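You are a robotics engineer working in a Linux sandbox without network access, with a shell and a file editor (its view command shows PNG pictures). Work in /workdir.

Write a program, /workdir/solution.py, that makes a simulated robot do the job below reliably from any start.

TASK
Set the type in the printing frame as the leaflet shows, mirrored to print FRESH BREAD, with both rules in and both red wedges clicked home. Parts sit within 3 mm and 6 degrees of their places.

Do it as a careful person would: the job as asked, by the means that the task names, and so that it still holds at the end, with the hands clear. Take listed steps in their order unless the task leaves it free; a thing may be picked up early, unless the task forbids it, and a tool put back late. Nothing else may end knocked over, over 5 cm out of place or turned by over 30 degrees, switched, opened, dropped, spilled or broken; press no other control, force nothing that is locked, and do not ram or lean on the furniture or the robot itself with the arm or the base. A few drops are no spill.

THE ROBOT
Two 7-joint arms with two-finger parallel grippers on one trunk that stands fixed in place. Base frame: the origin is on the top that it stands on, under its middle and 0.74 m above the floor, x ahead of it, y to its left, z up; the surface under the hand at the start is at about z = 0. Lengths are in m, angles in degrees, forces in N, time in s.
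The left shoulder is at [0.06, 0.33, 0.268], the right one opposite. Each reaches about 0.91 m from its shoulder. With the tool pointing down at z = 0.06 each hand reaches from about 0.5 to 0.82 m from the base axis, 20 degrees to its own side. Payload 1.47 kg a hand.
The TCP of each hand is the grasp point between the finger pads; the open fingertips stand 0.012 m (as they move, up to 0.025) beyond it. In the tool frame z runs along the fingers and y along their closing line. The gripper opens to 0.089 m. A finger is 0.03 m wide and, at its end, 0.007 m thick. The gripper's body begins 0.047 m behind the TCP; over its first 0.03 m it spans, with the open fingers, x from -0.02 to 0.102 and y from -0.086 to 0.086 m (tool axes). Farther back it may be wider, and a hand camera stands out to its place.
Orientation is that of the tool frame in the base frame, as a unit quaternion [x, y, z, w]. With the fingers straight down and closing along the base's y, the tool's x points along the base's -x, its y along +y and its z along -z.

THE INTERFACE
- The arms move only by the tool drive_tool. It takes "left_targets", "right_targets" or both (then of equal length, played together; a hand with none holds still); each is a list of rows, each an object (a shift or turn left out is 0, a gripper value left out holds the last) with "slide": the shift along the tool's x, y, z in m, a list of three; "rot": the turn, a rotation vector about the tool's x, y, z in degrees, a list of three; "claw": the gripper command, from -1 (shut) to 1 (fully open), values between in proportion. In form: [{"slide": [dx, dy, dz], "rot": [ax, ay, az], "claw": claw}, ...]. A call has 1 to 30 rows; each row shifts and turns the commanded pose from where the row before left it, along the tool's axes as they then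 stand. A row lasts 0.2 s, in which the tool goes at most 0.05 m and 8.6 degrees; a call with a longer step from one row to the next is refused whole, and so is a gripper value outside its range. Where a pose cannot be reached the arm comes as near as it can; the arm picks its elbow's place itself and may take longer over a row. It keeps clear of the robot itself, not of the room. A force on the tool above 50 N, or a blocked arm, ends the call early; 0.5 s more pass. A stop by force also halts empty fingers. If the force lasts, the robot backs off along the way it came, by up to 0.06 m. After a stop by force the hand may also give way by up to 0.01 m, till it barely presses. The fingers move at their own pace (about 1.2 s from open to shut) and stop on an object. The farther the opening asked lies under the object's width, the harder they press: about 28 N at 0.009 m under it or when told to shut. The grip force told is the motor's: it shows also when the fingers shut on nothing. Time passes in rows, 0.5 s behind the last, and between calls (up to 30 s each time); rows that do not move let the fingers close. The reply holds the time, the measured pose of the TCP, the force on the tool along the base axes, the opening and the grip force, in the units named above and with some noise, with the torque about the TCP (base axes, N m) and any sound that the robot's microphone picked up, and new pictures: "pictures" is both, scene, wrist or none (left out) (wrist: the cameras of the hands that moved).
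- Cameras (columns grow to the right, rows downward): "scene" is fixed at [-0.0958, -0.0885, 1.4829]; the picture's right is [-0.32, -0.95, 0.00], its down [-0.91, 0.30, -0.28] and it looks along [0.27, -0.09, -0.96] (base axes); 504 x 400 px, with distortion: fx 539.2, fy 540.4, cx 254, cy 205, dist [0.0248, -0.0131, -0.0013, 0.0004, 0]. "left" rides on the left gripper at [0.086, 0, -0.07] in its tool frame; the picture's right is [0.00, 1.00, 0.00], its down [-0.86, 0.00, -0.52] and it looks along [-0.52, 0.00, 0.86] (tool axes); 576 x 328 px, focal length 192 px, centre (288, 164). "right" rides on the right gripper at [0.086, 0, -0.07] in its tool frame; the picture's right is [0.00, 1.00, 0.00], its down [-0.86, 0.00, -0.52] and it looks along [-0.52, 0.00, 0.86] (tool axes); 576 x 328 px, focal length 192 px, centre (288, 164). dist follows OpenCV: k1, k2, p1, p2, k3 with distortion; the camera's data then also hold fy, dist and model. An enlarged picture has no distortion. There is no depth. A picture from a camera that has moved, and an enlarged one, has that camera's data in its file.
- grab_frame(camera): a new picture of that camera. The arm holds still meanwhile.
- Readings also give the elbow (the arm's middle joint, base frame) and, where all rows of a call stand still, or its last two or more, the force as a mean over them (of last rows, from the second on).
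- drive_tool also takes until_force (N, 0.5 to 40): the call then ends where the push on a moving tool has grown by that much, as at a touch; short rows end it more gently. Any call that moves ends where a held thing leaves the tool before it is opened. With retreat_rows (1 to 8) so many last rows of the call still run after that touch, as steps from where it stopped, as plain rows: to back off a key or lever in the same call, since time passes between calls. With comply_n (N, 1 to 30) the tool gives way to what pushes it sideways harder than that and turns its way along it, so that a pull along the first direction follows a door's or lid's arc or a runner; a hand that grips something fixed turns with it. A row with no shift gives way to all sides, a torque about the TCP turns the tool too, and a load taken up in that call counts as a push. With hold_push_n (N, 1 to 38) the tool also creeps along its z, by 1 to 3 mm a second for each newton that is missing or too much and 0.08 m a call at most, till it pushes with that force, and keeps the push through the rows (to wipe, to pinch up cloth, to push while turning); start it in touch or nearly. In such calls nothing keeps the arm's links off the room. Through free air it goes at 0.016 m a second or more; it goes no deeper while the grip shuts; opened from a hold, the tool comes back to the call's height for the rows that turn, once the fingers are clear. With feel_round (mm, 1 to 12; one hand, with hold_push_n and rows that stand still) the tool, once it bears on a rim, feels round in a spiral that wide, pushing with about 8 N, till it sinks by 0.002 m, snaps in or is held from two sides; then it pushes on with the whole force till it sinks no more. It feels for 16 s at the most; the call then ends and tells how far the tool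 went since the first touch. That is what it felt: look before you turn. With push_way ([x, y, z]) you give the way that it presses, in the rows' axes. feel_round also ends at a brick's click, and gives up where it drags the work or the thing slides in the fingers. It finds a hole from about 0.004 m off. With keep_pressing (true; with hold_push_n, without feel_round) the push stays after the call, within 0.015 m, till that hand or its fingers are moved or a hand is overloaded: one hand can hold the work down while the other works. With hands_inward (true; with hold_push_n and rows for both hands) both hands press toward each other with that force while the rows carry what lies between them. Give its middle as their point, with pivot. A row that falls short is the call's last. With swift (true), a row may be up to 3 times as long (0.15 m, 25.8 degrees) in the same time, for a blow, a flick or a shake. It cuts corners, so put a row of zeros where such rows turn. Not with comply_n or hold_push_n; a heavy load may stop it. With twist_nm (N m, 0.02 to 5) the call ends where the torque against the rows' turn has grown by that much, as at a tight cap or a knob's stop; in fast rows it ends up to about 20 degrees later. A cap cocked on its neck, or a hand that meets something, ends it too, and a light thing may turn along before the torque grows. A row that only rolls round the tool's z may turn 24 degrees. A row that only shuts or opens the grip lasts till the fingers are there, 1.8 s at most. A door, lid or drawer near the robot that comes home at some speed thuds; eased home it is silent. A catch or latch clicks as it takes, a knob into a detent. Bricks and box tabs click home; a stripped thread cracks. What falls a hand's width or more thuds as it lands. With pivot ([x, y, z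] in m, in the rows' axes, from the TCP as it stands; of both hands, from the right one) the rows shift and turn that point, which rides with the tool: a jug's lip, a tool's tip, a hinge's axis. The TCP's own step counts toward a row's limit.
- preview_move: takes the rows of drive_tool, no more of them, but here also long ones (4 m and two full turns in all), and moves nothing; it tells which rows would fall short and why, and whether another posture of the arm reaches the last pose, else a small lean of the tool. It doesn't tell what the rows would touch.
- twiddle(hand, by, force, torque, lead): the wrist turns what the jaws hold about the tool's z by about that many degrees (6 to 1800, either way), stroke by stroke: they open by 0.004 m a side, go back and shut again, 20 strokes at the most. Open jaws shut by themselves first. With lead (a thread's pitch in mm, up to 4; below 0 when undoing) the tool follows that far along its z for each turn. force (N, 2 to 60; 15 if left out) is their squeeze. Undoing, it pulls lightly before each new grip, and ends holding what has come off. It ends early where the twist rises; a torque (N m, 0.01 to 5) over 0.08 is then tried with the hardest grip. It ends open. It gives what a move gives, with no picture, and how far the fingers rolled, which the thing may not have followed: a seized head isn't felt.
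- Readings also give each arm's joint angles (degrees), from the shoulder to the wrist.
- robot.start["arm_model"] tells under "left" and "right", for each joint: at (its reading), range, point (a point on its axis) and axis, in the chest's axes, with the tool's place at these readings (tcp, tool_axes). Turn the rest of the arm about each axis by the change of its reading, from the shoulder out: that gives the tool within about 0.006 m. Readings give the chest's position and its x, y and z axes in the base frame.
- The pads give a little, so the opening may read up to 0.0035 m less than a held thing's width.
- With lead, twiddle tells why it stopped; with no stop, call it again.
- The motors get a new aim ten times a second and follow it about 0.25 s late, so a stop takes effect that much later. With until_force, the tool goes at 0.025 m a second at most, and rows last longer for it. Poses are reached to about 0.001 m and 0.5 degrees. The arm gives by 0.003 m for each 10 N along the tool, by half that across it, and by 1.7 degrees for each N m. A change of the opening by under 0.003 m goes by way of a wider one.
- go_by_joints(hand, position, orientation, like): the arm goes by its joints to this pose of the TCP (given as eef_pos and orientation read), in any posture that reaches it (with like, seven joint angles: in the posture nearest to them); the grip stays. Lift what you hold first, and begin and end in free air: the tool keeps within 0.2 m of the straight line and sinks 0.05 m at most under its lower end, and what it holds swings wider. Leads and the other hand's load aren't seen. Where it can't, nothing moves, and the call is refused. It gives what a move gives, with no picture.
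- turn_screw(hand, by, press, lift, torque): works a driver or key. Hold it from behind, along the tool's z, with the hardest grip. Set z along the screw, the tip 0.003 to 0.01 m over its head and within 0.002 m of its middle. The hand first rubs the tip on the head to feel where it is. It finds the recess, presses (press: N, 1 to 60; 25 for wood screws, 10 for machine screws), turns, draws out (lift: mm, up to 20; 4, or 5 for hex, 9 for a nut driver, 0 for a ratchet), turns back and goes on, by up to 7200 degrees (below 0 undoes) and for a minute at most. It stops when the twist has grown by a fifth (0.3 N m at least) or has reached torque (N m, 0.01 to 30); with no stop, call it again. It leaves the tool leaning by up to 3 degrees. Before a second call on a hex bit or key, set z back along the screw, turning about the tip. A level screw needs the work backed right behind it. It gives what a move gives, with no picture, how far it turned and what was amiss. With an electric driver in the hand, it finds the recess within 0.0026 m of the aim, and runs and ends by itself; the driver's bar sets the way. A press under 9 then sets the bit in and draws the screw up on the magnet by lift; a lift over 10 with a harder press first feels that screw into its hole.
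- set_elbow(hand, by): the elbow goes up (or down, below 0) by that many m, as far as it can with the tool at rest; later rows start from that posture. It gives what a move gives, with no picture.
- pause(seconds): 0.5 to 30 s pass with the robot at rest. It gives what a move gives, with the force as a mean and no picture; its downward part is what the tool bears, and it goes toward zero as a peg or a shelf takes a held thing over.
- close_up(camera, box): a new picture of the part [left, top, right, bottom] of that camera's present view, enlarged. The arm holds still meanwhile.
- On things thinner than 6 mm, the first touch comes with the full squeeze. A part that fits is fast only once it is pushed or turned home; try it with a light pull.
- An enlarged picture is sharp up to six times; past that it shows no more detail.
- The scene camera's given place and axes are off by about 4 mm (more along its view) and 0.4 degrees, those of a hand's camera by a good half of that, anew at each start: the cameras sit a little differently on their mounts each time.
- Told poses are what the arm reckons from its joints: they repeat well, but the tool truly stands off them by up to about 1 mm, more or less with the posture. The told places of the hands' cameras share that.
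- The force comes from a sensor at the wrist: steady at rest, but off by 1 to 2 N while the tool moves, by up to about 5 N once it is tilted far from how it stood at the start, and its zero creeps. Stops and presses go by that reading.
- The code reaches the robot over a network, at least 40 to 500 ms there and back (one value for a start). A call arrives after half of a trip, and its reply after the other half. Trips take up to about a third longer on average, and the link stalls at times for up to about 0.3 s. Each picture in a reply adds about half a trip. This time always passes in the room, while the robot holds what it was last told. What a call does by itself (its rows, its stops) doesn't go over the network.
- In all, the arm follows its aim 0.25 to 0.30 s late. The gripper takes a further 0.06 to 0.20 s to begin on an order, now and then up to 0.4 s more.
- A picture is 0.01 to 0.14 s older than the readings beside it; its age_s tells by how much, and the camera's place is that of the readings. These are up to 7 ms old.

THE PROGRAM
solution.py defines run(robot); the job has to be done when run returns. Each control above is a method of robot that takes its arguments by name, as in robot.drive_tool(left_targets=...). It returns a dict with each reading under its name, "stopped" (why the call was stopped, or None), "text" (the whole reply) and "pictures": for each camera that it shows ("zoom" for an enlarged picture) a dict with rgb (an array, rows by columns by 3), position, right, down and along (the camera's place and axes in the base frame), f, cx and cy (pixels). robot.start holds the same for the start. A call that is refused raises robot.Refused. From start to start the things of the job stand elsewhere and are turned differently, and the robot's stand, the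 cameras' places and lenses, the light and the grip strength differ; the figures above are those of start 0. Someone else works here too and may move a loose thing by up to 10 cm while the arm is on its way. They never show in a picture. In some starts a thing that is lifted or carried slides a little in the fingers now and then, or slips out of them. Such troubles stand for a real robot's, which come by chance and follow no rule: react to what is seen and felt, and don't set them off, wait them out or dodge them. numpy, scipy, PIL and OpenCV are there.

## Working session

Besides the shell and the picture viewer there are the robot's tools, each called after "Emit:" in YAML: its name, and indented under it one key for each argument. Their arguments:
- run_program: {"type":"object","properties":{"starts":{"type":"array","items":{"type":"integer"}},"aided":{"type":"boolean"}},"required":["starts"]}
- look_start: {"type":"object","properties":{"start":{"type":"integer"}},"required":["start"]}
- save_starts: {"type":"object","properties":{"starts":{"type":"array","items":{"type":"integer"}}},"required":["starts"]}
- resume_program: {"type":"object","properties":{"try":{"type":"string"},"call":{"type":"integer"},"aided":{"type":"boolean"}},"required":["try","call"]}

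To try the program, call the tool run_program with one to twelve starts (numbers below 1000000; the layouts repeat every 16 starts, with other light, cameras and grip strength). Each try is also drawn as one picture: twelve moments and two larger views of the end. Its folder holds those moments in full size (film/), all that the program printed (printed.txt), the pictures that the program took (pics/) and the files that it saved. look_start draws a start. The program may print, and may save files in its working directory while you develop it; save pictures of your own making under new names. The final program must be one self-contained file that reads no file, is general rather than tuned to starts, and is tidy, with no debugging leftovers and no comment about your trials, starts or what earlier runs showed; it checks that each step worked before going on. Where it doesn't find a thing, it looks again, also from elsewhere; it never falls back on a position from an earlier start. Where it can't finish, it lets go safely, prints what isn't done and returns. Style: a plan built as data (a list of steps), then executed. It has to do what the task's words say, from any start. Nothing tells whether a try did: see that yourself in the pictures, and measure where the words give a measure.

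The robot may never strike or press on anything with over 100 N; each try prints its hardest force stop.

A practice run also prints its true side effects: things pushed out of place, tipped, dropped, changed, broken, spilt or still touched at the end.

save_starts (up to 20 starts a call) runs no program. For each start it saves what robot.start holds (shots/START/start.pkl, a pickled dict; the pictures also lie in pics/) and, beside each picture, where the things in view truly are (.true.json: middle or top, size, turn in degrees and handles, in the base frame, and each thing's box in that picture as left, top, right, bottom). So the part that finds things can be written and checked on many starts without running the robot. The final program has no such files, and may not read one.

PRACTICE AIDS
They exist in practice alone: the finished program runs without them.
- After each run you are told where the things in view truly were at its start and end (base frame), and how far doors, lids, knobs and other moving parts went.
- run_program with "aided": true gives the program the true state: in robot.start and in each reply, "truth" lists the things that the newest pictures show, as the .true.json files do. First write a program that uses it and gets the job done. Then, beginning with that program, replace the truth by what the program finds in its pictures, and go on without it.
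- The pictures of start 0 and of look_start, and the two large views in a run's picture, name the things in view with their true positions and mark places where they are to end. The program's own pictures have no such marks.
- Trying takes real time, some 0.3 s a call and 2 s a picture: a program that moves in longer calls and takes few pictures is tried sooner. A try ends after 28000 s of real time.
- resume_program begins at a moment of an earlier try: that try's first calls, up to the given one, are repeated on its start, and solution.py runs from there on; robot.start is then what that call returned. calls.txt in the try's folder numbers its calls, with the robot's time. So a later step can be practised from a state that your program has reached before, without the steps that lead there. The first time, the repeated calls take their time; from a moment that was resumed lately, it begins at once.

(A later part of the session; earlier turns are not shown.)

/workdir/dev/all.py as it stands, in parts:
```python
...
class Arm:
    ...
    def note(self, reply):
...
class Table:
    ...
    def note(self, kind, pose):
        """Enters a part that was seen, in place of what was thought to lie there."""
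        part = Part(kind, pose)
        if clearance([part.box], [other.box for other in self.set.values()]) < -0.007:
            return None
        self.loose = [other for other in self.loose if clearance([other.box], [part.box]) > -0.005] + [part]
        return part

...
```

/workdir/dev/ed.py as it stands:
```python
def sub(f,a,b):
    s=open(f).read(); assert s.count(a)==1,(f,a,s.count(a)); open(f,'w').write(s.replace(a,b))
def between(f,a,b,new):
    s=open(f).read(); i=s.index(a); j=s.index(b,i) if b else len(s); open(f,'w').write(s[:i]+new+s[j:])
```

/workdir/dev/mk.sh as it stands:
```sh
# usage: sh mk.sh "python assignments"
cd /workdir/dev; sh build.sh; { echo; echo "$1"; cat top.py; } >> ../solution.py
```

```bash
cd /workdir/dev; sed -n 1,340p p6_job.py
```

```text
# ---------------------------------------------------------------- the job

HIGH = 0.32         # a height of the TCP that clears everything
HOVER = 0.045       # how far short of a grasp the hand stops to look
SPARE = 0.011       # how much wider than a part the fingers open
TIPPING = -30       # the tool's lean for taking a part that it is to turn up by a right angle
PARK = (55, 0.36, HIGH)
ALIKE = (0.12, 0.12, 0.12, 0.055)   # how far the columns of two poses may differ for them to count as one
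TURNS, PITCHES = (0, 90, 180, 270), (0, -12, 12, -24, 24)
MAKESHIFTS = [list(product((-15, 15, -28, 28), [0.007], [0.0])),
              list(product((0, -15, 15, -28, 28), (0.007, 0.0042), (0.0, -0.009, 0.009)))]

# Where the hands look from, round by round: bearing toward their own side, radius and height.
LOOKOUTS = [[(-50, 0.38, HIGH), (0, 0.36, HIGH), (50, 0.36, HIGH)],
            [(-25, 0.26, HIGH), (25, 0.26, HIGH)],
            [(-70, 0.28, HIGH), (-25, 0.48, HIGH), (25, 0.48, HIGH), (80, 0.30, HIGH)]]


def behind(tool, height):
    """The tool drawn back along the fingers until it stands that much higher."""
    return tool @ pose_of((0, 0, height / tool[2, 2]))


def raised(pose, height):
    return shifted(pose, (0, 0, height))


def carrying_height(kind):
    """Low, so that a part that slips has no long fall, yet clear of the set type even if it sags."""
    return 0.039 + 0.06 * SIZES[kind][0]


@dataclass(frozen=True)
class Hold:
    """A way to grip a part that lies on some face: the tool's turn against it, and its lean.

    The other entries make do in a tight spot: pads aslant to the part, a shallow grip, or one off the middle.
    """
    kind: str
    face: str
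    turn: int
    pitch: int
    slant: int = 0
    depth: float = 0.007
    slide: float = 0.0

    @property
    def width(self):
        return laid(self.kind, self.face)[1][1 if self.turn % 180 == 0 else 0]

    @property
    def tool(self):
        """The tool's pose in the part's frame before the fingers close."""
        return self.tool_at(self.slant)

    @property
    def closed(self):
        """The same once the pads have squared the part."""
        return self.tool_at(0)

    def tool_at(self, slant):
        """The fingers keep clear of where a letter's right neighbour will be."""
        pose, (width, _, height) = laid(self.kind, self.face)
        depth = self.depth + np.abs(np.sin(np.radians([self.pitch, self.slant]))) @ (-0.006, self.width / 2)
        if self.pitch == TIPPING:
            tip = np.maximum(carry(pose, (0, 0, 0.0125)), (-1, -1, max(0.008, height - 0.03)))
        elif self.face == 'foot':
            tip = (min(0.0, width / 2 - 0.0165) if self.turn % 180 == 0 else 0.0, 0, SIZES[self.kind][2] - depth)
        else:
            tip = (0, 0, height - depth)
        return (inverse(pose) @ pose_of(tip, self.turn) @ DOWN @ pose_of(pitch=self.pitch, roll=slant)
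                @ pose_of((self.slide, 0, -fingertip(self.width))))


@dataclass(frozen=True, eq=False)
class Move:
    """An arm takes a part from one pose to another."""
    strain: float
    arm: Arm
    part: Part
    hold: Hold
    start: np.ndarray
    end: np.ndarray = None


def easiest_first(moves):
    return sorted((move for move in moves if move.strain < np.inf), key=lambda move: move.strain)


class Job:
    def __init__(self, robot, places):
        self.places = places
        self.arms = [Arm(robot, side) for side in ('left', 'right')]
        self.table = Table([arm.shoulder for arm in self.arms])
        self.shunned = []       # (arm, tool pose) pairs that came to nothing with the part at hand

    # ------------------------------------------------------------ getting about

    def other(self, arm):
        return self.arms[arm is self.arms[0]]

    def shun(self, arm, tool, message, spot=None):
        """Notes a tool pose that is not to be tried again; returns the trouble to raise."""
        self.shunned.append((arm, tool))
        return Trouble(message, spot)

    def room(self, arm, tools, opening, but=None):
        """The least gaps that the arm leaves to the tall things and to the low ones, in any of these tool poses."""
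        hands, forearms = zip(*(arm.boxes(tool, opening) for tool in tools))
        return np.array([min(clearance(sum(hands, []), self.table.tall()), clearance(forearms, self.table.backdrop())),
                         clearance(sum(hands, []), self.table.low(but))])

    def route(self, arm, tool, beyond=(), tries=2):
        """Tool poses that lead, as low as may be, clear of everything to a pose, within reach of those beyond."""
        start, goal = arm.stance(), arm.stance(tool)
        needed = np.minimum((0.015, 0.006), self.room(arm, [arm.tool, tool], arm.opening) - 0.002)
        level = max(start[HEIGHT], goal[HEIGHT])
        groups = [] if self.table.leaflet is None else [[[start, goal]]]
        for height in [level] + [h for h in (0.13, 0.2, HIGH) if h > level] if groups else [HIGH]:
            groups.append([[start, np.r_[start[BEARING], radius or start[RADIUS], height, first[TWIST:]],
                            np.r_[goal[BEARING], radius or goal[RADIUS], height, second[TWIST:]], goal]
                           for radius in (None, 0.36, 0.28, 0.21)
                           for first, second in ((start, goal), (goal, goal), (start, start))])
        for ways in groups:
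            clear = (poses for poses in (arm.swing(way) or [tool] for way in ways)
                     if (self.room(arm, poses, arm.opening) >= needed).all())
            for poses in islice(clear, tries):
                if arm.reaches([*poses, *beyond]):
                    return poses
        return None

    def go(self, arm, tool, tries=12):
        """Takes a hand to a pose, if there is a way."""
        poses = self.route(arm, tool, tries=tries)
        if poses is None:
            return False
        ran = arm.follow(poses)
        self.check_load(arm)
        if not ran or gap_between(arm.tool, tool)[0] > 0.01:
            raise self.shun(arm, tool, f'the {arm.side} hand was stopped on its way')
        return True

    def travel(self, arm, tool):
        self.make_way(arm)
        if not self.go(arm, tool):
            raise self.shun(arm, tool, f'the {arm.side} hand finds no clear way')

    def visit(self, stops):
        """Takes the open hands to one (arm, tool pose) after another, leaving out those without a way."""
        for arm, tool in stops:
            self.make_way(arm)
            if self.go(arm, tool, tries=2):
                if arm.opening < WIDEST - 0.005:
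                    arm.open_to(WIDEST)
                yield arm

    def lookout(self, arm, bearing, radius, height):
        return arm.tool_at([arm.sign * bearing, radius, height, 0, 0, 15, 0])

    def park(self, arm):
        spot = self.lookout(arm, *PARK)
        if distance(arm.tool, spot) > 0.02 and not self.go(arm, spot):
            raise Trouble(f'the {arm.side} hand cannot get out of the way')
        if arm.swivel > 30:
            arm.straighten()

    def make_way(self, arm):
        self.park(self.other(arm))

    def inmost_first(self):
        return sorted(self.arms, key=lambda arm: arm.sign * arm.tool[1, 3])

    def clear_hands(self):
        for arm in self.inmost_first()[::-1]:
            self.park(arm)

    def strain(self, arm, tool, opening, but=None):
        """How awkward a tool pose is for the arm; infinite where it is out of the question."""
        stance = arm.stance(tool)
        across = -arm.sign * stance[BEARING]
        reach, apart = (distance(carry(tool, (0, 0, -0.25)), one.shoulder) for one in (arm, self.other(arm)))
        if (abs(stance[TWIST]) > 165 or tool[2, 2] > -0.4 or not 0.175 < reach < 0.71 or apart < 0.22
                or (across > 76 and reach > 0.42)
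                or any(one is arm and (np.abs(pose - tool) < ALIKE).all() for one, pose in self.shunned)
                or self.room(arm, [tool], opening, but).min() < -0.0005):
            return np.inf
        tight = 0.02 - clearance(gripper_boxes(tool, opening), self.table.tall())
        return ((stance[TWIST] / 150) ** 2 + np.linalg.norm(stance[4:]) / 8 + 100 * max(0, tight)
                + 40 * max(0, 0.22 - reach, 0.26 - apart) + 20 * max(0, reach - 0.62) + max(0, across - 68) / 4)

    def viewpoints(self, arms, target, pitches=(0, 20), heights=(0.22, 0.26, 0.32)):
        """Easy poses from which a hand's camera looks at a target, one to a side, as (arm, tool pose)."""
        stops = []
        for turn in TURNS:
            options = []
            for arm, pitch, height in product(arms, pitches, heights):
                tool = pose_of(yaw=yaw_of(target) + turn) @ DOWN @ pose_of(pitch=pitch)
                camera = tool @ arm.camera
                ray = camera[:3, 2] - 0.12 * camera[:3, 1]
                tool[:3, 3] = target[:3, 3] + ray * (height / ray[2]) - camera[:3, 3]
                if self.room(arm, [tool], WIDEST).min() > 0.02:
                    options.append((self.strain(arm, tool, WIDEST) + 10 * height, arm, tool))
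            stops += sorted(options, key=lambda option: option[0])[:1]
        return [(arm, tool) for cost, arm, tool in sorted(stops, key=lambda stop: stop[0]) if cost < np.inf]

    def circle(self, stops):
        """Visits viewpoints in the order that takes least turning."""
        return self.visit(sorted(stops, key=lambda stop: (stop[0].side, stop[0].stance(stop[1])[TWIST])))

    # ------------------------------------------------------------ finding things

    def find_frame(self):
        """Finds the frame by its yellow mark, and the leaflet behind it."""
        frames, views = [], []
        for lookout in sum(LOOKOUTS, []):
            for arm in self.visit((arm, self.lookout(arm, *lookout)) for arm in self.arms):
                views.append(arm.enlarge(np.r_[0, 0, arm.size], self.table.tall()))
                frames += [read_frame(views[-1], *mark) for mark in marks_in(views[-1])]
            pose, support = max(frames, key=lambda reading: reading[1], default=(None, 0.0))
            if support > 0.6:
                self.table.frame = pose_of((*pose[:2, 3], 0), yaw_of(pose))
                score, foot = best_of(read_leaflet(view, self.table.frame) for view in views)
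                if score > 0.05:
                    self.table.leaflet = foot
                    return
        raise Trouble('the frame or the leaflet is nowhere to be seen')

    def calibrate(self, arm):
        """Learns how the hand's camera sits, by looking at the frame from all sides."""
        frame, sightings = self.table.frame, []
        for _ in self.circle(self.viewpoints([arm], frame)):
            view = arm.look(corners(frame_box(frame)), self.table.tall())
            fits = [fit(view, 'frame', frame @ pose_of((x, 0, 0)), (0.01, 0.01, 0.005, 0.5, 0.5, 2),
                        (0.006, 0.004, 0.002, 0.001, 0.001)) for x in (-0.006, 0, 0.006)]
            pose, support = max(fits, key=lambda result: result[1])
            if support > 0.55:
                sightings.append((view.told, inverse(view.camera) @ pose))
        if not sightings:
            raise Trouble(f'the {arm.side} camera gets no good look at the frame')
        arm.mount, self.table.frame = calibrate(sightings, frame)

    def surplus(self, kind):
        """How many more loose parts of a kind are known than the empty places need."""
        wanted = [place for place in self.places if place.kind == kind and place not in self.table.set]
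        return len(self.table.lying(kind)) - len(wanted)

    def missing(self):
        return [kind for kind in SIZES if self.surplus(kind) < 0]

    def identify(self, arm, sort, spot):
        """Takes a close look at a spot of the ground, and enters the part that lies there."""
        screens = self.table.screens()
        view = arm.look(around(spot, 0.04), screens)
        if sort == 'wedge':
            like, pose, support = read_wedge(view, spot)
            return self.table.note('wedge', pose) if like > 0.85 and support > 0.4 else None
        matches = match_type(view, spot)
        if distance(matches[0][2], spot) > 0.008:
            matches = match_type(view, matches[0][2][:3, 3])
        like, kind, pose, support = read_letter(view, matches)
        stretch = next((pose for score, kind, pose in matches[:2] if kind == 'rule' and score > 0.5), None)
        if like > 0.86 and support > 0.4:
            return self.table.note(kind, pose)
        if stretch is None:
            return None
        view = arm.look(corners(box(stretch, (-0.16, -0.02, 0), (0.16, 0.02, 0.03))), screens)
        like, pose, support = read_rule(view, stretch)
        return self.table.note('rule', pose) if like > 0.8 and support > 0.4 else None

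    def examine(self, sort, spot):
        """Looks from all sides at something that may have fallen over, and enters it if it is a missing part."""
        kinds = [kind for kind in self.missing() if (kind == 'wedge') == (sort == 'wedge')]
        stops = self.viewpoints(self.arms, pose_of(spot), (-12, 0, 20), (0.16, 0.2, 0.26)) if kinds else []
        area = around(spot, 0.12 if 'rule' in kinds else 0.05)
        views = [arm.look(area, self.table.screens()) for arm in self.circle(stops)]
        if len(views) > 1:
            like, pose, kind = best_of((*read_fallen(views, kind, spot), kind) for kind in kinds)
            if like > 0.75:
                self.table.note(kind, pose)

    def doubts(self, view):
        """The known parts that may have been misread, or that something seems to lie on."""
        return ([part for part in self.table.loose if self.surplus(part.kind) > 0]
                + [part for part in self.table.set.values()
                   if part.kind in GLYPHS and likeness(view, part.kind, part.pose) < 0.55])

    def scan(self, arm, cells, wary=False):
        """Looks over the cells of the table that are in sight, window by window; returns the others.

        When wary, it takes in all of them, and reckons with parts that have fallen over or were misread.
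        """
        table, view = self.table, arm.outlook(self.table.tall())
        patches = cells[:, None] + np.c_[centred(0.056, 0.056), np.zeros(4)]
        pixels = view.project(patches)
        usable = (view.sees(patches.reshape(-1, 3)).reshape(-1, 4).all(1)
                  & (np.linalg.norm(cells[:, :2] - view.eye[:2], axis=1) < 1.1 * view.eye[2]))
        span = arm.size * np.clip(0.14 / view.eye[2], 1 / 3, 1)
        lows = np.array(list(product(np.linspace(0, 1, 13), repeat=2))) * (arm.size - span)
        within = usable & ((pixels.min(1) > lows[:, None]) & (pixels.max(1) < lows[:, None] + span)).all(2)
        unseen, suspects = np.ones(len(cells), bool), []
        while (wary or self.missing()) and (within & unseen).sum(1).max() >= min(6, 1 + unseen.sum() // 60):
            best = (within & unseen).sum(1).argmax()
            view = arm.enlarge(np.r_[lows[best], lows[best] + span], table.tall())
            table.views.append(view)
            low, high = cells[within[best], :2].min(0), cells[within[best], :2].max(0)
            area = (low + high) / 2, (high - low) / 2 + 0.02
            doubted = self.doubts(view) if wary else []
            fresh = (spot for spot in spots_in(view, *area) if not table.known(view.eye, *spot, doubted))
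            for sort, point in islice(fresh, 8):
                if wary and sort == 'wedge':
                    suspects.append((sort, point))
                else:
                    self.identify(arm, sort, table.ground_under(view.eye, point))
            suspects += lumps_in(view, *area, table.parts(*doubted) + [mark_box(table.frame)]) if wary else []
            unseen &= ~within[best]
        unknown = (spot for spot in suspects if not table.known(view.eye, *spot, table.set.values()))
        for sort, point in islice(unknown, 4):
            self.examine(sort, table.ground_under(view.eye, point))
        return cells[unseen]

    def find_parts(self, near=None):
        """Looks from one place after another until no part is missing, first about the spot near."""
        grid = np.array(list(product(np.arange(0, 0.7, 0.025), np.arange(-0.85, 0.86, 0.025), [0.022])))
        reach = np.min([np.linalg.norm(grid[:, :2] - arm.shoulder, axis=1) for arm in self.arms], 0)
        if near is not None:
            self.table.forget(near)
            cells = grid[(reach > 0.09) & (np.linalg.norm(grid[:, :2] - near[:2], axis=1) < 0.14)]
            for arm in self.visit(self.viewpoints(self.arms, pose_of((*near[:2], 0)))):
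                self.scan(arm, cells, wary=True)
                if not self.missing():
                    return
            self.examine('type', self.table.ground(near))
        for aside in (0, 10):
            cells = grid[(reach > 0.09) & (reach < 0.62)]
            stops = [(arm, self.lookout(arm, bearing + aside, radius, height))
                     for group in LOOKOUTS for arm in self.inmost_first() for bearing, radius, height in group]
            for arm in self.visit(stop for stop in stops if self.missing()
                                  and any(distance(cell, stop[1]) < 0.3 for cell in cells)):
```

```bash
cd /workdir/dev; sed -n 341,660p p6_job.py
```

```text
                cells = self.scan(arm, cells, wary=aside > 0 or near is not None)
        if self.missing():
            raise Lost('not found: ' + ', '.join(self.missing()))

    # ------------------------------------------------------------ choosing a way

    def grasps(self, part, lying, turns, pitches, makeshifts=((),)):
        """The ways to grip a part in some pose and nothing else, as moves without an end."""
        moves = []
        for spin in (0, 180) if part.kind in ('rule', 'wedge') else (0,):
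            pose = levelled(part.kind, lying) @ pose_of(yaw=spin)
            for turn, pitch, makeshift in product(turns, pitches, makeshifts):
                hold = Hold(part.kind, face_of(pose), turn, pitch, *makeshift)
                if hold.width < 0.06 and self.fingers_fit(part, hold, pose):
                    moves += [Move(self.strain(arm, pose @ hold.tool, hold.width + SPARE, part), arm, part, hold, pose)
                              for arm in self.arms]
        return easiest_first(moves)

    def fingers_fit(self, part, hold, pose):
        """Whether the fingers can go round a part and close on it without touching anything else."""
        fingers = [finger for spare in (-0.004, SPARE) for finger in finger_boxes(pose @ hold.tool, hold.width + spare)]
        return clearance(fingers, self.table.low(part)) > -0.001

    def moves(self, grasps, end):
        """The grasps that can also put their part at the end."""
        return easiest_first(
            replace(move, end=end, strain=move.strain + self.strain(move.arm, end @ move.hold.closed,
                                                                    move.hold.width + 0.006, move.part))
            for move in grasps)

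    def doable(self, moves):
        """The first of the moves that its arm agrees to, or None."""
        refused = set()
        for move in islice((move for move in moves if (move.arm, move.hold) not in refused), 12):
            self.make_way(move.arm)
            first, last = move.start @ move.hold.tool, move.end @ move.hold.closed
            if not self.route(move.arm, behind(first, HOVER), [first]):
                refused.add((move.arm, move.hold))
            elif self.route(move.arm, raised(last, HOVER), [last]):
                return move
        return None

    def bare_spots(self, part, face, goal):
        """Poses for a part on the bare table, those on its way to the goal first."""
        spots = sorted((spot for spot in product(np.arange(0.14, 0.5, 0.03), np.arange(-0.54, 0.55, 0.03))
                        if all(distance(spot, arm.shoulder) > 0.23 for arm in self.arms)),
                       key=lambda spot: distance(spot, part.pose) + distance(spot, goal))
        pose, size = laid(part.kind, face)
        for spot, yaw in product(spots, range(0, 360, 45)):
            ground = pose_of((*spot, 0), yaw)
            others = self.table.tall() + [other for other in self.table.low(part) if other is not self.table.top]
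            if (clearance([part_box(part.kind, ground @ pose)], others) > 0.025
                    and self.table.bare(ground, size[:2] / 2 + 0.015)):
                yield ground @ pose

    def leads_on(self, part, rest, goal):
        """Whether a part would be easy to take to the goal from a resting place, or else to turn up."""
        if face_of(rest) == 'foot':
            return any(move.strain < 2.5 for move in self.moves(self.grasps(part, rest, (0, 180), (0,)), goal))
        return any(move.strain < 6 and (FACES[face] @ move.hold.tool)[2, 2] < -0.4
                   for move in self.grasps(part, rest, TURNS, (TIPPING,))
                   for face in better_faces(part.kind, move.hold.face))

    def detours(self, part, goal):
        """Moves that lay a part where it is better off: a quarter turn nearer to upright, or easier to take."""
        face = face_of(part.pose)
        plans = [(new, (TIPPING,), [()]) for new in better_faces(part.kind, face)]
        for new, pitches, makeshifts in plans + [(face, PITCHES, makeshifts) for makeshifts in ([()], *MAKESHIFTS)]:
            grasps = self.grasps(part, part.pose, TURNS, pitches, makeshifts)[:40]
            options = (self.moves(grasps, rest)[:3] for rest in islice(self.bare_spots(part, new, goal), 600))
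            good = (moves for moves in options if moves and self.leads_on(part, moves[0].end, goal))
            for moves in islice(good, 5 if grasps and new != face else 40 if grasps else 0):
                yield from moves

    # ------------------------------------------------------------ handling

    def check_load(self, arm):
        if arm.load and arm.opening < 0.006:
            kind, arm.load = arm.load.kind, None
            if arm.opening > 0.002:     # it still hangs by its raised ink
                arm.follow([raised(arm.tool, 0.043 - arm.tool[2, 3])], 0.002, until_force=3)
                arm.open_to(SPARE)
            arm.rise(0.002)     # the robot ends a move at the loss, if it has not done so yet
            raise Trouble(f'the {kind} slipped out of the fingers', arm.tool[:3, 3])

    def sight_part(self, arm, part):
        """Looks at a loose part anew; returns what lies there now, if anything."""
        self.table.loose.remove(part)
        middle, half = part.box
        if part.kind == 'rule' and face_of(part.pose) == 'foot':
            like, pose, support = read_rule(arm.look(corners((middle, half + [0.025, 0.01, 0]))), part.pose)
            return self.table.note('rule', pose) if like > 0.7 and support > (0.15 if like > 0.88 else 0.4) else None
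        if tilt_of(levelled(part.kind, part.pose)) > 8:
            view = arm.look(corners((middle, half + 0.015)), self.table.screens())
            like, pose = fit_sketch([view], part.kind, part.pose, height=0.0005)
            if like > 0.75 or part.kind not in GLYPHS:
                return self.table.note(part.kind, pose) if like > 0.75 else None
        return self.identify(arm, 'wedge' if part.kind == 'wedge' else 'type', part.pose[:3, 3])

    def pick(self, move):
        """Looks at the part once more from close by, grips it and lifts it."""
        arm, hold, spot = move.arm, move.hold, move.start[:3, 3]
        arm.open_to(hold.width + SPARE)
        self.travel(arm, behind(move.start @ hold.tool, HOVER))
        part = self.sight_part(arm, move.part)
        if part is None or part.kind != hold.kind:
            raise Trouble(f'the {hold.kind} is no longer where it was', spot)
        seen = levelled(part.kind, part.pose)
        if part.kind in ('rule', 'wedge') and gap_between(seen, move.start)[1] > 120:
            seen = seen @ pose_of(yaw=180)
        tool = seen @ hold.tool
        if (gap_between(seen, move.start)[1] > 20 or not self.fingers_fit(part, hold, seen)
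                or self.room(arm, [tool], hold.width + SPARE, part).min() < -0.002):
            raise Trouble(f'the {hold.kind} lies otherwise than it did')
        arm.follow([behind(tool, HOVER - 0.01), behind(tool, 0.018)], 0.01)
        arm.settle(behind(tool, 0.018))
        touched = not arm.follow([tool], 0.003, until_force=6)
        there = gap_between(arm.tool, tool)[0] < 0.003
        if there:
            arm.open_to(0)
            if -0.004 < arm.opening - hold.width < (0.008 if hold.slant else 0.002):
                self.table.loose.remove(part)
                arm.load = Part(part.kind, inverse(hold.closed))
                lift = max(carrying_height(part.kind) - footing(part.kind, seen)[2, 3], 0.02)
                arm.follow([raised(tool, lift)], 0.012)
                return self.check_load(arm)
            arm.open_to(hold.width + SPARE)
        arm.follow([behind(tool, HOVER)], 0.012)
        if there or touched:
            raise self.shun(arm, tool, f'the fingers missed the {hold.kind}', spot)
        raise self.shun(arm, tool, f'the {arm.side} hand falls short of the {hold.kind}')

    def let_go(self, arm, spare):
        """Opens the fingers a little and draws them back; returns the part where it is thought to be."""
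        part = Part(arm.load.kind, arm.tool @ arm.load.pose)
        arm.load = None
        arm.open_to(arm.opening + 0.001 + spare)
        arm.rise(HOVER)
        return part

    def lower(self, arm, rest):
        """Lowers the held part toward a resting place until it touches, and lets go of it."""
        arm.follow([raised(rest, -0.006) @ inverse(arm.load.pose)], 0.002, until_force=4)
        self.check_load(arm)
        self.table.note(self.let_go(arm, SPARE).kind, rest)

    def put_down(self, arm, rest):
        tool = rest @ inverse(arm.load.pose)
        self.travel(arm, raised(tool, carrying_height(arm.load.kind)))
        arm.follow([raised(tool, 0.022)], 0.01)
        self.lower(arm, rest)

    def unload(self, tries=16):
        """Lifts low hands clear and puts down what one still holds, on a bare spot if it can; returns where."""
        for arm in self.arms:
            lowest = min(corners(a_box)[:, 2].min() for a_box in arm.boxes(arm.tool, arm.opening)[0])
            if lowest < 0.037:
                arm.rise(0.04 - lowest)
                self.check_load(arm)
            if arm.load:
                part, grip = Part(arm.load.kind, arm.tool @ arm.load.pose), inverse(arm.load.pose)
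                rests = (rest for rest in self.bare_spots(part, face_of(part.pose), part.pose)
                         if self.strain(arm, rest @ grip, arm.opening) < 5)
                for rest in islice(rests, tries):
                    if self.route(arm, raised(rest @ grip, HOVER), [rest @ grip]):
                        self.put_down(arm, rest)
                        return rest[:3, 3]
                self.lower(arm, raised(part.pose, -footing(part.kind, part.pose)[2, 3]))
                return part.pose[:3, 3]
        return None

    # ------------------------------------------------------------ setting the type

    def sight_frame(self, arm, place=None):
        """The frame as the hand's camera sees it, as a whole or about a place."""
        frame = self.table.frame
        x, reach = (place.x, max(0.07, SIZES[place.kind][0] / 2 + 0.03)) if place else (0.0, 0.11)
        area = box(frame, (max(x - reach, -0.11), -0.095, 0.019), (min(x + reach, 0.11), 0.095, 0.019))
        others = self.table.parts() + ([part_box(arm.load.kind, arm.tool @ arm.load.pose)] if arm.load else [])
        return fit(arm.look(corners(area), self.table.tall()), 'frame', frame,
                   (0.0015, 0.0015, 0.0007, 0.15, 0.15, 0.3), (0.003, 0.002, 0.001, 0.001), others)[0]

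    def sight_load(self, arm):
        """Sees how the part sits in the fingers."""
        kind, guess = arm.load.kind, arm.tool @ arm.load.pose
        middle, half = part_box(kind, guess)
        view = arm.look(corners((middle, half + [0.02 if kind == 'rule' else 0.007, 0.005, 0.005])))
        rocking, pitches = (1, (0,)) if kind == 'wedge' else (3, (0, -7, 7, -14, 14))
        pose, support = best_fit(view, kind, guess, (0.004, 0.001, 0.002, 0.7, rocking, 0.7), SHIFTS, pitches)
        if support < (0.3 if kind == 'wedge' else 0.45):
            raise Trouble(f'the {kind} does not sit in the fingers as it should')
        arm.load.pose = inverse(arm.tool) @ pose

    def enter(self, arm, place):
        """Lowers the held part into the mouth of its pocket; returns the part's pose once seated."""
        aside = pose_of((-0.0035 if place.kind in GLYPHS else 0.0, 0, 0))
        slack, force = ((0.0004, 0.0004, 0.001, 0.25), 4) if place.kind == 'rule' else ((0.001, 0.0005, 0.001, 0.8), 8)
        for _ in range(3):
            self.sight_load(arm)
            frame = self.sight_frame(arm, place)
            entry = place.pose(frame) @ aside @ inverse(arm.load.pose)
            if clearance(finger_boxes(entry, arm.opening), [frame_box(frame)]) < -0.003:
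                raise Trouble(f'the {place.kind} sits too deep in the fingers')
            arm.follow([raised(entry, 0.028)], 0.005)
            arm.settle(raised(entry, 0.028))
            if arm.follow([raised(entry, 0.015)], 0.004, until_force=6):
                arm.settle(raised(entry, 0.014), slack, 6)
            arm.follow([raised(arm.tool, entry[2, 3] + 0.003 - arm.tool[2, 3])], 0.0012, until_force=force)
            self.check_load(arm)
            if arm.tool[2, 3] - entry[2, 3] > 0.007:
                arm.drive([{}] * 3, hold_push_n=8, feel_round=2.5, push_way=(-arm.tool[2, :3]).tolist())
                self.check_load(arm)
            if arm.tool[2, 3] - entry[2, 3] < 0.007:
                return place.pose(frame)
            arm.rise(0.024)
            self.check_load(arm)
        raise self.shun(arm, entry, f'{place} does not go in')

    def close_gap(self, arm, seat):
        """Slides the held letter along its row, just off the floor, up to its neighbour."""
        for _ in range(3):
            x, _, z = carry(inverse(seat), (arm.tool @ arm.load.pose)[:3, 3])
            if x > -0.0012:
                return
            arm.follow([raised(arm.tool, 0.003 - z)] if z < 0.0015 else [], 0.002)
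            arm.follow([shifted(arm.tool, seat[:3, 0] * (0.0003 - x))], 0.001, until_force=5)
            self.check_load(arm)

    def press_home(self, arm):
        """Presses a wedge down until it clicks; where no click is heard, tries it with a light pull."""
        for force in (20, 35):
            if not arm.clicked:
                arm.follow([raised(arm.tool, -0.02)], 0.001, until_force=force)
        if not arm.clicked and arm.follow([raised(arm.tool, 0.007)], 0.001, until_force=5):
            raise Trouble('the wedge does not click home')

    def insert(self, arm, place):
        """Sets the held part in its pocket: a letter next to its neighbour, a wedge clicked home."""
        above = raised(place.pose(self.table.frame), carrying_height(place.kind) - FRAME_FLOOR)
        self.travel(arm, above @ inverse(arm.load.pose))
        arm.clicked = False
        seat = self.enter(arm, place)
        if place.kind in GLYPHS:
            self.close_gap(arm, seat)
        if not arm.clicked:
            arm.follow([raised(arm.tool, -0.008)], 0.0012, until_force=4)
        if place.kind == 'wedge':
            self.press_home(arm)
        return self.let_go(arm, 0.006)

    def shows_seated(self, view, frame, place):
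        """Whether a picture shows the part of a place sitting in it."""
        part, seat = self.table.set[place], place.pose(frame)
        part.pose, support = best_fit(view, part.kind, part.pose, (0.003, 0.002, 0.002, 2, 2, 3), SHIFTS,
                                      others=self.table.parts(part) + [frame_box(frame)])
        if part.kind not in GLYPHS and gap_between(seat, part.pose)[1] > 90:
            seat = seat @ pose_of(yaw=180)
        off = carry(inverse(seat), part.box[0][:3, 3]) - [0, 0, part.box[1][2] + 0.0008]
        return support > 0.4 and (np.abs(off) < [0.0024, 0.0022, 0.0024]).all() and gap_between(seat, part.pose)[1] < 4

    def sits_well(self, arm, place):
        """Takes a close look at a part in the frame, and tells whether it sits in its place."""
        frame, (middle, half) = self.sight_frame(arm, place), self.table.set[place].box
        return self.shows_seated(arm.look(corners((middle, half + 0.008))), frame, place)

    def bring(self, place):
        """Moves a part of the right kind one leg on; tells whether it now sits in its place."""
        goal, parts = place.pose(self.table.frame), self.table.lying(place.kind)
        parts = [part for part in parts if any(map(self.table.on_frame, corners(part.box)))] or parts
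        upright = [part for part in parts if face_of(part.pose) == 'foot']
        move = self.doable(self.moves([grasp for part in upright
                                       for grasp in self.grasps(part, part.pose, (0, 180), PITCHES[:3])], goal))
        if move:
            self.pick(move)
            self.table.set[place] = self.insert(move.arm, place)
            if self.sits_well(move.arm, place) or move.arm.clicked:
                return True
            raise Trouble('it does not sit as it should', self.table.set.pop(place).pose[:3, 3])
        for part in reversed(upright or parts):
            move = self.doable(self.detours(part, goal))
            if move:
                self.pick(move)
                self.put_down(move.arm, move.end)
                if part.kind == 'wedge':    # which way up it lies shows only from several sides
                    self.find_parts(move.end[:3, 3])
                return False
        self.shunned.clear()
        raise Trouble(f'the {place.kind} is out of reach', parts[0].pose[:3, 3])

    def set_part(self, place):
        """Brings a part to its place, taking stock again whenever something goes wrong."""
        trouble, spot, self.shunned = Trouble('it takes too many moves'), None, []
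        for _ in range(14):
            try:
                rest = self.unload()
                spot = spot if rest is None else rest
                for arm in self.arms:
                    if arm.swivel > 60:
                        self.park(arm)
                self.find_parts(spot)
                spot = None
                if self.bring(place):
                    return
            except Lost:
                raise
            except Trouble as error:
                trouble, spot = error, spot if error.spot is None else error.spot
                print(f'Trouble with {place}: {trouble}.')
        raise trouble

    def proofread(self):
        """Looks over the whole frame once more, and closer and from elsewhere at whatever seems amiss."""
        doubtful = self.places
        for arm in self.visit(self.viewpoints(self.arms, self.table.frame)):
            frame, view = self.sight_frame(arm), arm.look(corners(frame_box(self.table.frame)))
            doubtful = [place for place in doubtful
                        if not (self.shows_seated(view, frame, place) or self.sits_well(arm, place))]
            if not doubtful:
                return
        raise Trouble('out of place: ' + ', '.join(map(str, doubtful)))
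```

```bash
cd /workdir/dev; cat top.py; cat tail.py; sed -n 145,282p p3_vision.py
```

```text
# ---- harness: goes on from a moment of an earlier try, and drops the load on the set type
import random
_RND = random.Random(SEED)
_DROPPED, _LAST = {}, [None]
class Stuck(Exception): pass
_ins = Job.insert
def _ins2(self, arm, place):
    if _DROPPED.get(place, 0) < TIMES.get(place.kind, 0):
        for _ in range(30):
            other = _RND.choice(list(self.table.set.values()))
            spot = other.pose[:3, 3] + [_RND.uniform(-.02, .02), _RND.uniform(-.015, .015), 0]
            spot[2] = carrying_height(place.kind)
            pose = pose_of(spot, _RND.uniform(0, 360))
            lean = _RND.choice(LEANS)
            if lean:
                a = _RND.uniform(0, 360) if place.kind != 'rule' else _RND.choice((0, 180))
                pose = raised(pose, 0.012) @ pose_of(yaw=a) @ pose_of(roll=lean) @ pose_of(yaw=-a)
            tool = pose @ inverse(arm.load.pose)
            if self.strain(arm, tool, arm.opening) < 9 and self.route(arm, tool):
                break
        _DROPPED[place] = _DROPPED.get(place, 0) + 1
        self.travel(arm, tool)
        arm.open_to(arm.opening + 0.01); arm.drive([{}] * 2); arm.rise(0.004 + (0.02 if lean else 0)); arm.open_to(0)
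        _p('DROP', place, 'lean', lean, _fmt(pose), 'frame-local', carry(inverse(self.table.frame), spot) * 1000)
        _LAST[0] = (arm.reply['clock'], place.kind, spot)
        arm.look(around(spot, 0.08))
        self.check_load(arm)
    return _ins(self, arm, place)
Job.insert = _ins2
_enl3 = Arm.enlarge
def _enl4(self, window, screens=()):
    if _LAST[0] and self.reply['clock'] > _LAST[0][0] + CAP: raise Stuck()
    return _enl3(self, window, screens)
Arm.enlarge = _enl4
class Spy:
    def __init__(self, robot): self.__dict__['robot'] = robot; self.__dict__['said'] = set()
    def __getattr__(self, name):
        f = getattr(self.robot, name)
        if name != 'close_up': return f
        def g(**k):
            r = f(**k)
            if _LAST[0]:
                for t in r.get('truth', []):
                    key = str({k: v for k, v in t.items() if k != 'box'})
                    c = t.get('centre')
                    if c and np.hypot(c[0] - _LAST[0][2][0], c[1] - _LAST[0][2][1]) < 0.08 and key not in self.said:
                        self.said.add(key); _p('TRUTH', key[:220])
            return r
        return g
def run(robot):
    robot.start = pickle.load(open('/workdir/shots/%d/start.pkl' % START, 'rb'))
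    job = Job(Spy(robot), places_in_order())
    reply = robot.pause(seconds=0.5)
    D = pickle.load(open('/workdir/runs/%s/dump.pkl' % RUN, 'rb'))
    T = job.table
    T.frame, T.leaflet = D['frame'], D['leaflet']
    T.set = {Place(k, po, x): Part(k, p) for k, po, x, p in D['set'][:DONE]}
    mounts = []
    for p in D['pics']:
        if not np.allclose(p['mount'], np.eye(4)) and not any(np.allclose(p['mount'], m) for m in mounts): mounts.append(p['mount'])
    for a in job.arms:
        a.note(reply)
        line = [l for l in open('/workdir/runs/%s/log.txt' % RUN) if 'mount' in l][job.arms.index(a)]
        first = np.array(line.split('[')[1].split(']')[0].split(), float) / 1000
        a.mount = min(mounts, key=lambda m: np.linalg.norm(m[:3, 3] - first))
    try:
        for place in [p for p in job.places if p not in T.set][:COUNT]:
            _LAST[0] = None
            job.set_part(place)
        _LAST[0] = None
        job.proofread() if len(T.set) == 14 else None
        job.clear_hands()
    except (Stuck, Trouble):
        _p(traceback.format_exc())
    finally:
        pickle.dump(dict(pics=_PICS, fits=_LOG['fits'], frame=T.frame, leaflet=T.leaflet, loose=[(p.kind, p.pose) for p in T.loose], set=[(k.kind, k.pocket, k.x, p.pose) for k, p in T.set.items()]), open('dump.pkl', 'wb'))


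# ================================================================ development logging
import pickle, sys, time, traceback
np.set_printoptions(precision=2, suppress=True, linewidth=220, legacy='1.25')
_LOG = {'fits': [], 'job': None}
_out = open('log.txt', 'w')
def _p(*a):
    print(*a, file=_out); _out.flush()
_print = print
def print(*a, **k):
    _print(*a, **k)
    if 'file' not in k: _print('##', *a, file=_out)
def _fmt(x):
    if isinstance(x, np.ndarray) and x.shape == (4, 4): return '<%.4f %.4f %.4f y%.1f t%.1f>' % (*x[:3, 3], yaw_of(x), tilt_of(x))
    if isinstance(x, Arm): return x.side
    if isinstance(x, Move): return 'Move(%.1f %s %s %s %s)' % (x.strain, x.arm.side, x.hold, _fmt(x.start), _fmt(x.end))
    if isinstance(x, Part): return 'Part(%s %s)' % (x.kind, _fmt(x.pose))
    if isinstance(x, (tuple, list)): return '(' + ', '.join(map(_fmt, x[:6])) + ')'
    if callable(x): return 'fn'
    if isinstance(x, float): return '%.4f' % x
    return str(x)
def _trace(cls, name, enter=False):
    f = getattr(cls, name)
    def g(self, *a, **k):
        if enter: _p('>', name, _fmt(a), 't=%.0f cpu=%.0f' % (max(x.reply['clock'] for x in _LOG['job'].arms), time.process_time()), 'sw', [round(x.swivel) for x in _LOG['job'].arms])
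        r = f(self, *a, **k)
        if not enter or r is not None: _p('  <', name, '' if enter else _fmt(a), '->', _fmt(r))
        return r
    setattr(cls, name, g)
for _n in ('pick', 'insert', 'put_down', 'find_parts', 'set_part', 'calibrate', 'examine', 'proofread'): _trace(Job, _n, True)
for _n in ('identify', 'sits_well'): _trace(Job, _n)
_init = Job.__init__
def _init2(self, robot, *a):
    _init(self, robot, *a); _LOG['job'] = self
Job.__init__ = _init2
_cal = calibrate
def calibrate(s, f):
    m, p = _cal(s, f); d = offset_of(m)
    _p('   mount', len(s), d[:3] * 1000, np.degrees(d[3:]), 'frame', _fmt(p), 'res', [tuple(np.round(offset_of(inverse(p) @ t @ m @ x)[:3] * 1000, 1)) for t, x in s], 'leaflet', _fmt(_LOG['job'].table.leaflet))
    return m, p
def _logged(f):
    def g(view, kind, guess, freedom, *a, **k):
        pose, sup = f(view, kind, guess, freedom, *a, **k)
        who = sys._getframe(1).f_code.co_name
        if who.startswith(('sight', 'shows')):
            d = offset_of(inverse(guess) @ pose); _p('    fit', who, kind, 'pic', view.number, d[:3] * 1000, np.degrees(d[3:]), 'sup %.2f' % sup)
            _LOG['fits'].append((who, kind, view.number, guess, pose, sup))
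        return pose, sup
    return g
fit, best_fit = _logged(fit), _logged(best_fit)
_rf = read_fallen
def read_fallen(views, kind, spot):
    del _SK[:]; s, p = _rf(views, kind, spot)
    _p('    fallen', kind, [v.number for v in views], '%.3f' % s, face_of(p), _fmt(footing(kind, p)), '|', ', '.join('%s %.3f t%.0f' % (face_of(q), x, tilt_of(footing(kind, q))) for x, q in sorted(_SK, key=lambda r: -r[0])[:7]))
    _LOG['fits'].append(('fallen', kind, [v.number for v in views], spot, p, s))
    return s, p
_SK = []
_fs = fit_sketch
def fit_sketch(views, kind, guess, *a, **k):
    s, p = _fs(views, kind, guess, *a, **k)
    _SK.append((s, p))
    if 'height' in k and 'rocking' not in k: _p('    sketch', kind, [v.number for v in views], k, '%.3f' % s, face_of(p), _fmt(footing(kind, p)))
    return s, p
_enl = Arm.enlarge
_PICS = []
def _enl2(self, *a, **k):
    v = _enl(self, *a, **k); v.number = len(_PICS)
    _PICS.append(dict(jpg=cv2.imencode('.png', v.rgb.astype(np.uint8))[1], told=v.told, mount=self.mount, f=v.f, centre=v.centre, screens=v.screens, tool=self.tool.copy(), opening=self.opening, who=[sys._getframe(i).f_code.co_name for i in (1, 2)]))
    return v
Arm.enlarge = _enl2
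_drive = Arm.drive
def _drive2(self, rows, **o):
    r = _drive(self, rows, **o)
    extra = [l for l in self.reply['text'].split('\n') if not l.startswith(('clock', 'left_', 'right_', 'chest', 'stopped in row'))and l.strip() and 'joints allow' not in l]
    if o or not r or extra:
        _p('    drive', len(rows), {k: v for k, v in o.items() if k != 'push_way'}, _fmt(self.tool), 'F', self.reply[self.side + '_contact_force'], 'w', self.opening, (self.reply['stopped'] or '').replace('stopped in ', '').replace('the force on the tool changed by as much as was asked', 'TOUCH').split('; the comm')[0][:110], extra or '')
    return r
Arm.drive = _drive2
_settle = Arm.settle
def _settle2(self, tool, *a):
    t = self.reply['clock']; _settle(self, tool, *a); d = offset_of(inverse(tool) @ self.tool)
    if a: _p('    settle', d[:3] * 1000, np.degrees(d[3:]), '%.1fs' % (self.reply['clock'] - t))
Arm.settle = _settle2
_reaches = Arm.reaches
def _reaches2(self, poses):
    r = _reaches(self, poses)
    key = (self.side, tuple(self.stance(poses[-1]).round(1)))
    if not r and key != _LOG.get('last'): _p('    unreachable', self.side, self.stance()[:4], '->', self.stance(poses[-1]))
    _LOG['last'] = key
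    return r
Arm.reaches = _reaches2
_straighten = Arm.straighten
def _straighten2(self):
    j, t = self.reply[self.side + '_joint angles'], self.reply['clock']; _straighten(self)
    _p('    straighten', self.side, j, '->', self.reply[self.side + '_joint angles'], '%.1fs' % (self.reply['clock'] - t), self.reply['stopped'])
Arm.straighten = _straighten2
_route = Job.route
def _route2(self, arm, tool, beyond=(), **k):
    r = _route(self, arm, tool, beyond, **k)
    if r is not None and arm.load and max(p[2, 3] for p in r) > 0.11: _p('    HIGH CARRY', max(p[2, 3] for p in r), arm.stance()[:4], '->', arm.stance(tool)[:4])
    return r
Job.route = _route2
_run = run
def run(robot):
    try:
        _run(robot)
    except Exception:
        _p(traceback.format_exc()); raise
    finally:
        t = _LOG['job'].table
        pickle.dump(dict(pics=_PICS, fits=_LOG['fits'], frame=t.frame, leaflet=t.leaflet, loose=[(p.kind, p.pose) for p in t.loose], set=[(k.kind, k.pocket, k.x, p.pose) for k, p in t.set.items()]), open('dump.pkl', 'wb'))
        ways += [unit(b - a)] * count
    points, ways = np.array(points), np.array(ways)
    outward = unit(np.cross(ways, points - eye))
    outward *= np.sign(((points - middle) * outward).sum(1))[:, None]
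    return edges_of(points, ways, outward, mix)


@lru_cache(None)
def body_corners(kind):
    width, depth, height = SIZES[kind]
    if kind == 'wedge':
        section = [(WEDGE_FOOT[0], 0), (width, WEDGE_FOOT[1]), (width, height - BEVEL), (width - 2 * BEVEL, height)]
    else:
        section = [(width, 0), (width, height)]
    return np.array([[sx * w / 2, sy * depth / 2, z] for w, z in section for sx in (-1, 1) for sy in (-1, 1)])


@lru_cache(None)
def ink_outline(kind):
    spacing, least = (0.003, 6) if kind == 'rule' else (0.0018, 1)
    return along_loops(ink_loops(kind), SIZES[kind][2], spacing, least)


def type_edges(kind, eye):
    """The border of the wood of a letter or rule, as seen from the eye."""
    points, ways, normals = ink_outline(kind)
    turned_away = ((eye - points) * normals).sum(1) < 0
    ink = edges_of(points + np.outer(turned_away, [0, 0, RELIEF]), ways, -normals, WOOD_MIX)
    body = silhouette(body_corners(kind), eye, WOOD_MIX)
    return (ink[shows_wood(kind, eye, ink.points - 0.0004 * ink.outward)
                & shows_wood(kind, eye, ink.points - 0.001 * ink.outward)]
            + body[~behind_ink(kind, eye, body.points) & ~behind_ink(kind, eye, body.points - 0.0007 * body.outward)])


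def wedge_edges(kind, eye):
    return silhouette(body_corners(kind), eye, RED_MIX)


@lru_cache(None)
def frame_outlines():
    width, depth, top = FRAME_SIZE
    pockets = [rectangle(*pocket)[::-1] for pocket in POCKETS.values()]
    return (edges_of(*along_loops(pockets, top, 0.003), GREY_MIX),
            edges_of(*along_loops([centred(width, depth)[::-1]], top - FRAME_BEVEL[1], 0.003), GREY_MIX),
            edges_of(*along_loops([rectangle(*FRAME_MARK)], top, 0.002), YELLOW_MIX))


def frame_edges(_, eye):
    """The rims of the pockets, the outer rim where the table shows beyond it, and the yellow mark."""
    rims, outer, mark = frame_outlines()
    rim_slope, outer_slope = (((eye - e.points) * e.outward).sum(1) / (eye[2] - FRAME_SIZE[2]) for e in (rims, outer))
    tops, walls = rims[rim_slope < 0.08], rims[rim_slope > 0.2]
    tops.points -= FRAME_BEVEL[0] * tops.outward
    walls.points[:, 2] -= FRAME_BEVEL[1]
    return tops + walls + outer[(outer_slope > 0.1) & (outer_slope < 1.3)] + mark


def visible_edges(view, kind, pose, others=()):
    model = {'wedge': wedge_edges, 'frame': frame_edges}.get(kind, type_edges)
    edges = model(kind, carry(inverse(pose), view.eye))
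    return edges[view.sees(carry(pose, edges.points), others, 0.002 if kind == 'frame' else -0.0005)]


def trace(view, edges, pose, reach):
    """Looks across each edge for its step: the pixels found, their normals and the steps' heights."""
    pixels = view.project(carry(pose, edges.points))
    ways = unit(view.project(carry(pose, edges.points + 1e-4 * edges.ways)) - pixels)
    beyond = view.project(carry(pose, edges.points + 1e-4 * edges.outward)) - pixels
    normals = ways[:, ::-1] * [1, -1]
    normals *= np.sign((normals * beyond).sum(1) + 1e-12)[:, None]
    size = view.pixel_size(pose[:3, 3])
    span = max(2.0, reach / size)
    across = np.arange(-np.ceil(span) - 2, np.ceil(span) + 2.1, 0.5)
    lengthwise = np.linspace(-1, 1, 5) * max(1.0, 0.0006 / size)
    grid = (pixels[:, None, None] + across[:, None, None] * normals[:, None, None]
            + lengthwise[:, None] * ways[:, None, None])
    colours = view.sample(view.rgb, grid.reshape(len(pixels), -1, 2)).reshape(*grid.shape[:3], 3).mean(2)
    profiles = cv2.GaussianBlur((colours * edges.mix[:, None]).sum(2), (7, 1), 1.0)
    falls, across = profiles[:, :-4] - profiles[:, 4:], across[2:-2]
    peaks = (falls[:, 1:-1] >= falls[:, :-2]) & (falls[:, 1:-1] >= falls[:, 2:])
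    best = 1 + (peaks * falls[:, 1:-1] * np.exp(-0.5 * (across[1:-1] / span) ** 2)).argmax(1)
    low, top, high = (falls[np.arange(len(best)), best + i] for i in (-1, 0, 1))
    fine = np.clip(0.5 * (high - low) / np.maximum(2 * top - low - high, 1e-6), -1, 1)
    return pixels + (across[best] + 0.5 * fine)[:, None] * normals, normals, top


def fit(view, kind, guess, freedom, reaches=(0.003, 0.002, 0.001, 0.0007), others=(), start=np.eye(4)):
    """Moves a model from its guess until its edges lie on the picture's.

    freedom tells how far the guess may be off: three shifts and three turns along its own axes.
    Returns the pose, and the share of its edges that the picture bears out, in their weaker direction.
    """
    spread = np.r_[freedom[:3], np.radians(freedom[3:]), 0.0001]
    state, support = np.r_[offset_of(start), 0.0], 0.0      # the last entry is how far edges seem to bleed
    for reach in reaches:
        pose = guess @ nudge(state)
        edges = visible_edges(view, kind, pose, others)
        if len(edges.points) < 16:
            return pose, 0.0
        found, normals, heights = trace(view, edges, pose, reach)
        size = view.pixel_size(pose[:3, 3])
        trust = np.clip(heights / max(8, 0.4 * np.median(heights)), 0, 1)

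        def misses(s):
            pixels = view.project(carry(guess @ nudge(s), edges.points))
            return ((pixels - found) * normals).sum(1) * size + s[6]

        for _ in range(4):
            miss = misses(state)
            slopes = np.column_stack([(misses(state + d) - miss) / 1e-6 for d in np.eye(7) * 1e-6])
            weights = trust / (1 + (miss / max(0.3 * reach, 0.4 * size)) ** 2) / max(0.0003, size) ** 2
            normal = slopes.T @ (slopes * weights[:, None]) + np.diag(spread ** -2)
            state = state - np.linalg.solve(normal, slopes.T @ (weights * miss) + state / spread ** 2)
        borne_out = (np.abs(misses(state)) < max(0.0005, 0.8 * size)) & (trust > 0.375)
        runs, upright = np.abs(edges.ways).argmax(1), np.abs(pose[2, :3]).argmax()
        support = min(borne_out[runs == axis].sum() / max(8, (runs == axis).sum()) for axis in {0, 1, 2} - {upright})
    return guess @ nudge(state), float(support)


def best_fit(view, kind, guess, freedom, shifts, pitches=(0,), **options):
    """Fits a part from starts that are shifted along its row and rocked, until one is convincing."""
    best, highest = (guess, 0.0), -np.inf
    for pitch, x in product(pitches, shifts):
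        pose, support = fit(view, kind, guess, freedom, start=shifted(rocked(pitch, 0.015), (x, 0, 0)), **options)
        like = likeness(view, kind, pose) if kind in GLYPHS else 1.0
        if support + 2 * like > highest + 0.1:
            best, highest = (pose, support), support + 2 * like
            if support > 0.88 and like > 0.8:
                break
    return best


def likeness(view, kind, pose):
    """How well the colours on top of a letter or rule agree with its ink, from -1 to 1."""
    width, depth, height = SIZES[kind]
    rgb, points = view.flatten(pose @ pose_of((0, 0, height)), (width / 2 - 0.001, depth / 2 - 0.001), 0.0005)
    seen = view.sees(points.reshape(-1, 3), margin=-0.0005)
    wood = shows_wood(kind, carry(inverse(pose), view.eye), carry(inverse(pose), points))
```

```bash
cd /workdir/dev; python3 - <<'E'
from ed import *
sub('p6_job.py', "return self.table.note('wedge', pose) if like > 0.85 and support > 0.4 else None", "return self.table.note('wedge', pose) if like > 0.85 and support > (0.2 if like > 0.94 else 0.4) else None")
E
sh mk.sh "START, RUN, DONE, COUNT, SEED, CAP, LEANS, TIMES = 162, '025_start162', 8, 6, 2, 330, (0, 0, 50), {'A':1,'D':1,'wedge': 2, 'rule': 3}"; awk 'length>120' all.py
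```

```text
(no output)
```

Emit:
resume_program:
  try: "025_start162"
  call: 324
  aided: true

```text
start 162: the program ran to its end; ended at 1602 s after 760 calls; force stops 0; side effects: none; picture: runs/028_start162/film.png
truly, at the start (base frame, m): letter f block middle [0.442, -0.614, 0.016], turned -6.0 degrees; letter r block middle [0.295, -0.358, 0.012], turned 142.0 degrees; letter e block middle [0.446, -0.327, 0.012], turned 170.0 degrees; letter s block middle [0.133, -0.006, 0.012], turned 89.0 degrees; letter h block middle [0.521, -0.441, 0.012], turned 164.0 degrees; letter b block middle [0.306, -0.543, 0.016], turned -49.0 degrees; letter r block middle [0.516, -0.567, 0.015], turned -44.0 degrees; letter e block middle [0.291, 0.175, 0.016], turned 91.0 degrees; letter a block middle [0.291, 0.073, 0.016], turned -3.0 degrees; letter d block middle [0.191, 0.152, 0.016], turned 128.0 degrees; line rule middle [0.416, -0.034, 0.012], turned 2.0 degrees; line rule middle [0.475, -0.199, 0.012], turned -121.0 degrees; locking wedge middle [0.236, -0.365, 0.011], turned -87.0 degrees; locking wedge middle [0.079, 0.091, 0.011], turned 20.0 degrees; letter p block middle [0.355, -0.453, 0.016], turned -173.0 degrees; type tray middle [0.355, -0.525, 0.006], turned -90.0 degrees
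truly, at the end (base frame, m): letter f block middle [0.338, -0.269, 0.02], turned -90.0 degrees; letter r block middle [0.338, -0.24, 0.02], turned -90.0 degrees; letter e block middle [0.337, -0.209, 0.02], turned -91.0 degrees; letter s block middle [0.337, -0.179, 0.02], turned -90.0 degrees; letter h block middle [0.337, -0.149, 0.02], turned -91.0 degrees; letter b block middle [0.283, -0.271, 0.02], turned -90.0 degrees; letter r block middle [0.283, -0.24, 0.02], turned -90.0 degrees; letter e block middle [0.282, -0.21, 0.02], turned -90.0 degrees; letter a block middle [0.283, -0.179, 0.02], turned -90.0 degrees; letter d block middle [0.283, -0.147, 0.02], turned -90.0 degrees; line rule middle [0.373, -0.139, 0.025], turned -82.0 degrees; line rule middle [0.475, -0.199, 0.012], turned -121.0 degrees; locking wedge middle [0.337, -0.124, 0.019], turned -90.0 degrees; locking wedge middle [0.283, -0.12, 0.019], turned -90.0 degrees; letter p block middle [0.355, -0.453, 0.016], turned -173.0 degrees; leaflet middle [0.663, -0.221, 0.133], turned -91.0 degrees
Trouble with the A in the near row: the A slipped out of the fingers.
Trouble with the D in the near row: the D slipped out of the fingers.
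Trouble with the wedge in the far row: the wedge slipped out of the fingers.
Trouble with the wedge in the far row: the wedge slipped out of the fingers.
Trouble with the wedge in the near row: the wedge slipped out of the fingers.
Trouble with the wedge in the near row: the wedge slipped out of the fingers.
Trouble with the rule in the far slot: the rule slipped out of the fingers.
Trouble with the rule in the far slot: the rule slipped out of the fingers.
Trouble with the rule in the far slot: the rule slipped out of the fingers.
Trouble with the rule in the far slot: the rule is out of reach.
Trouble with the rule in the far slot: the rule is out of reach.
Trouble with the rule in the far slot: the rule is out of reach.
Trouble with the rule in the far slot: the rule is out of reach.
Trouble with the rule in the far slot: the rule is out of reach.
```

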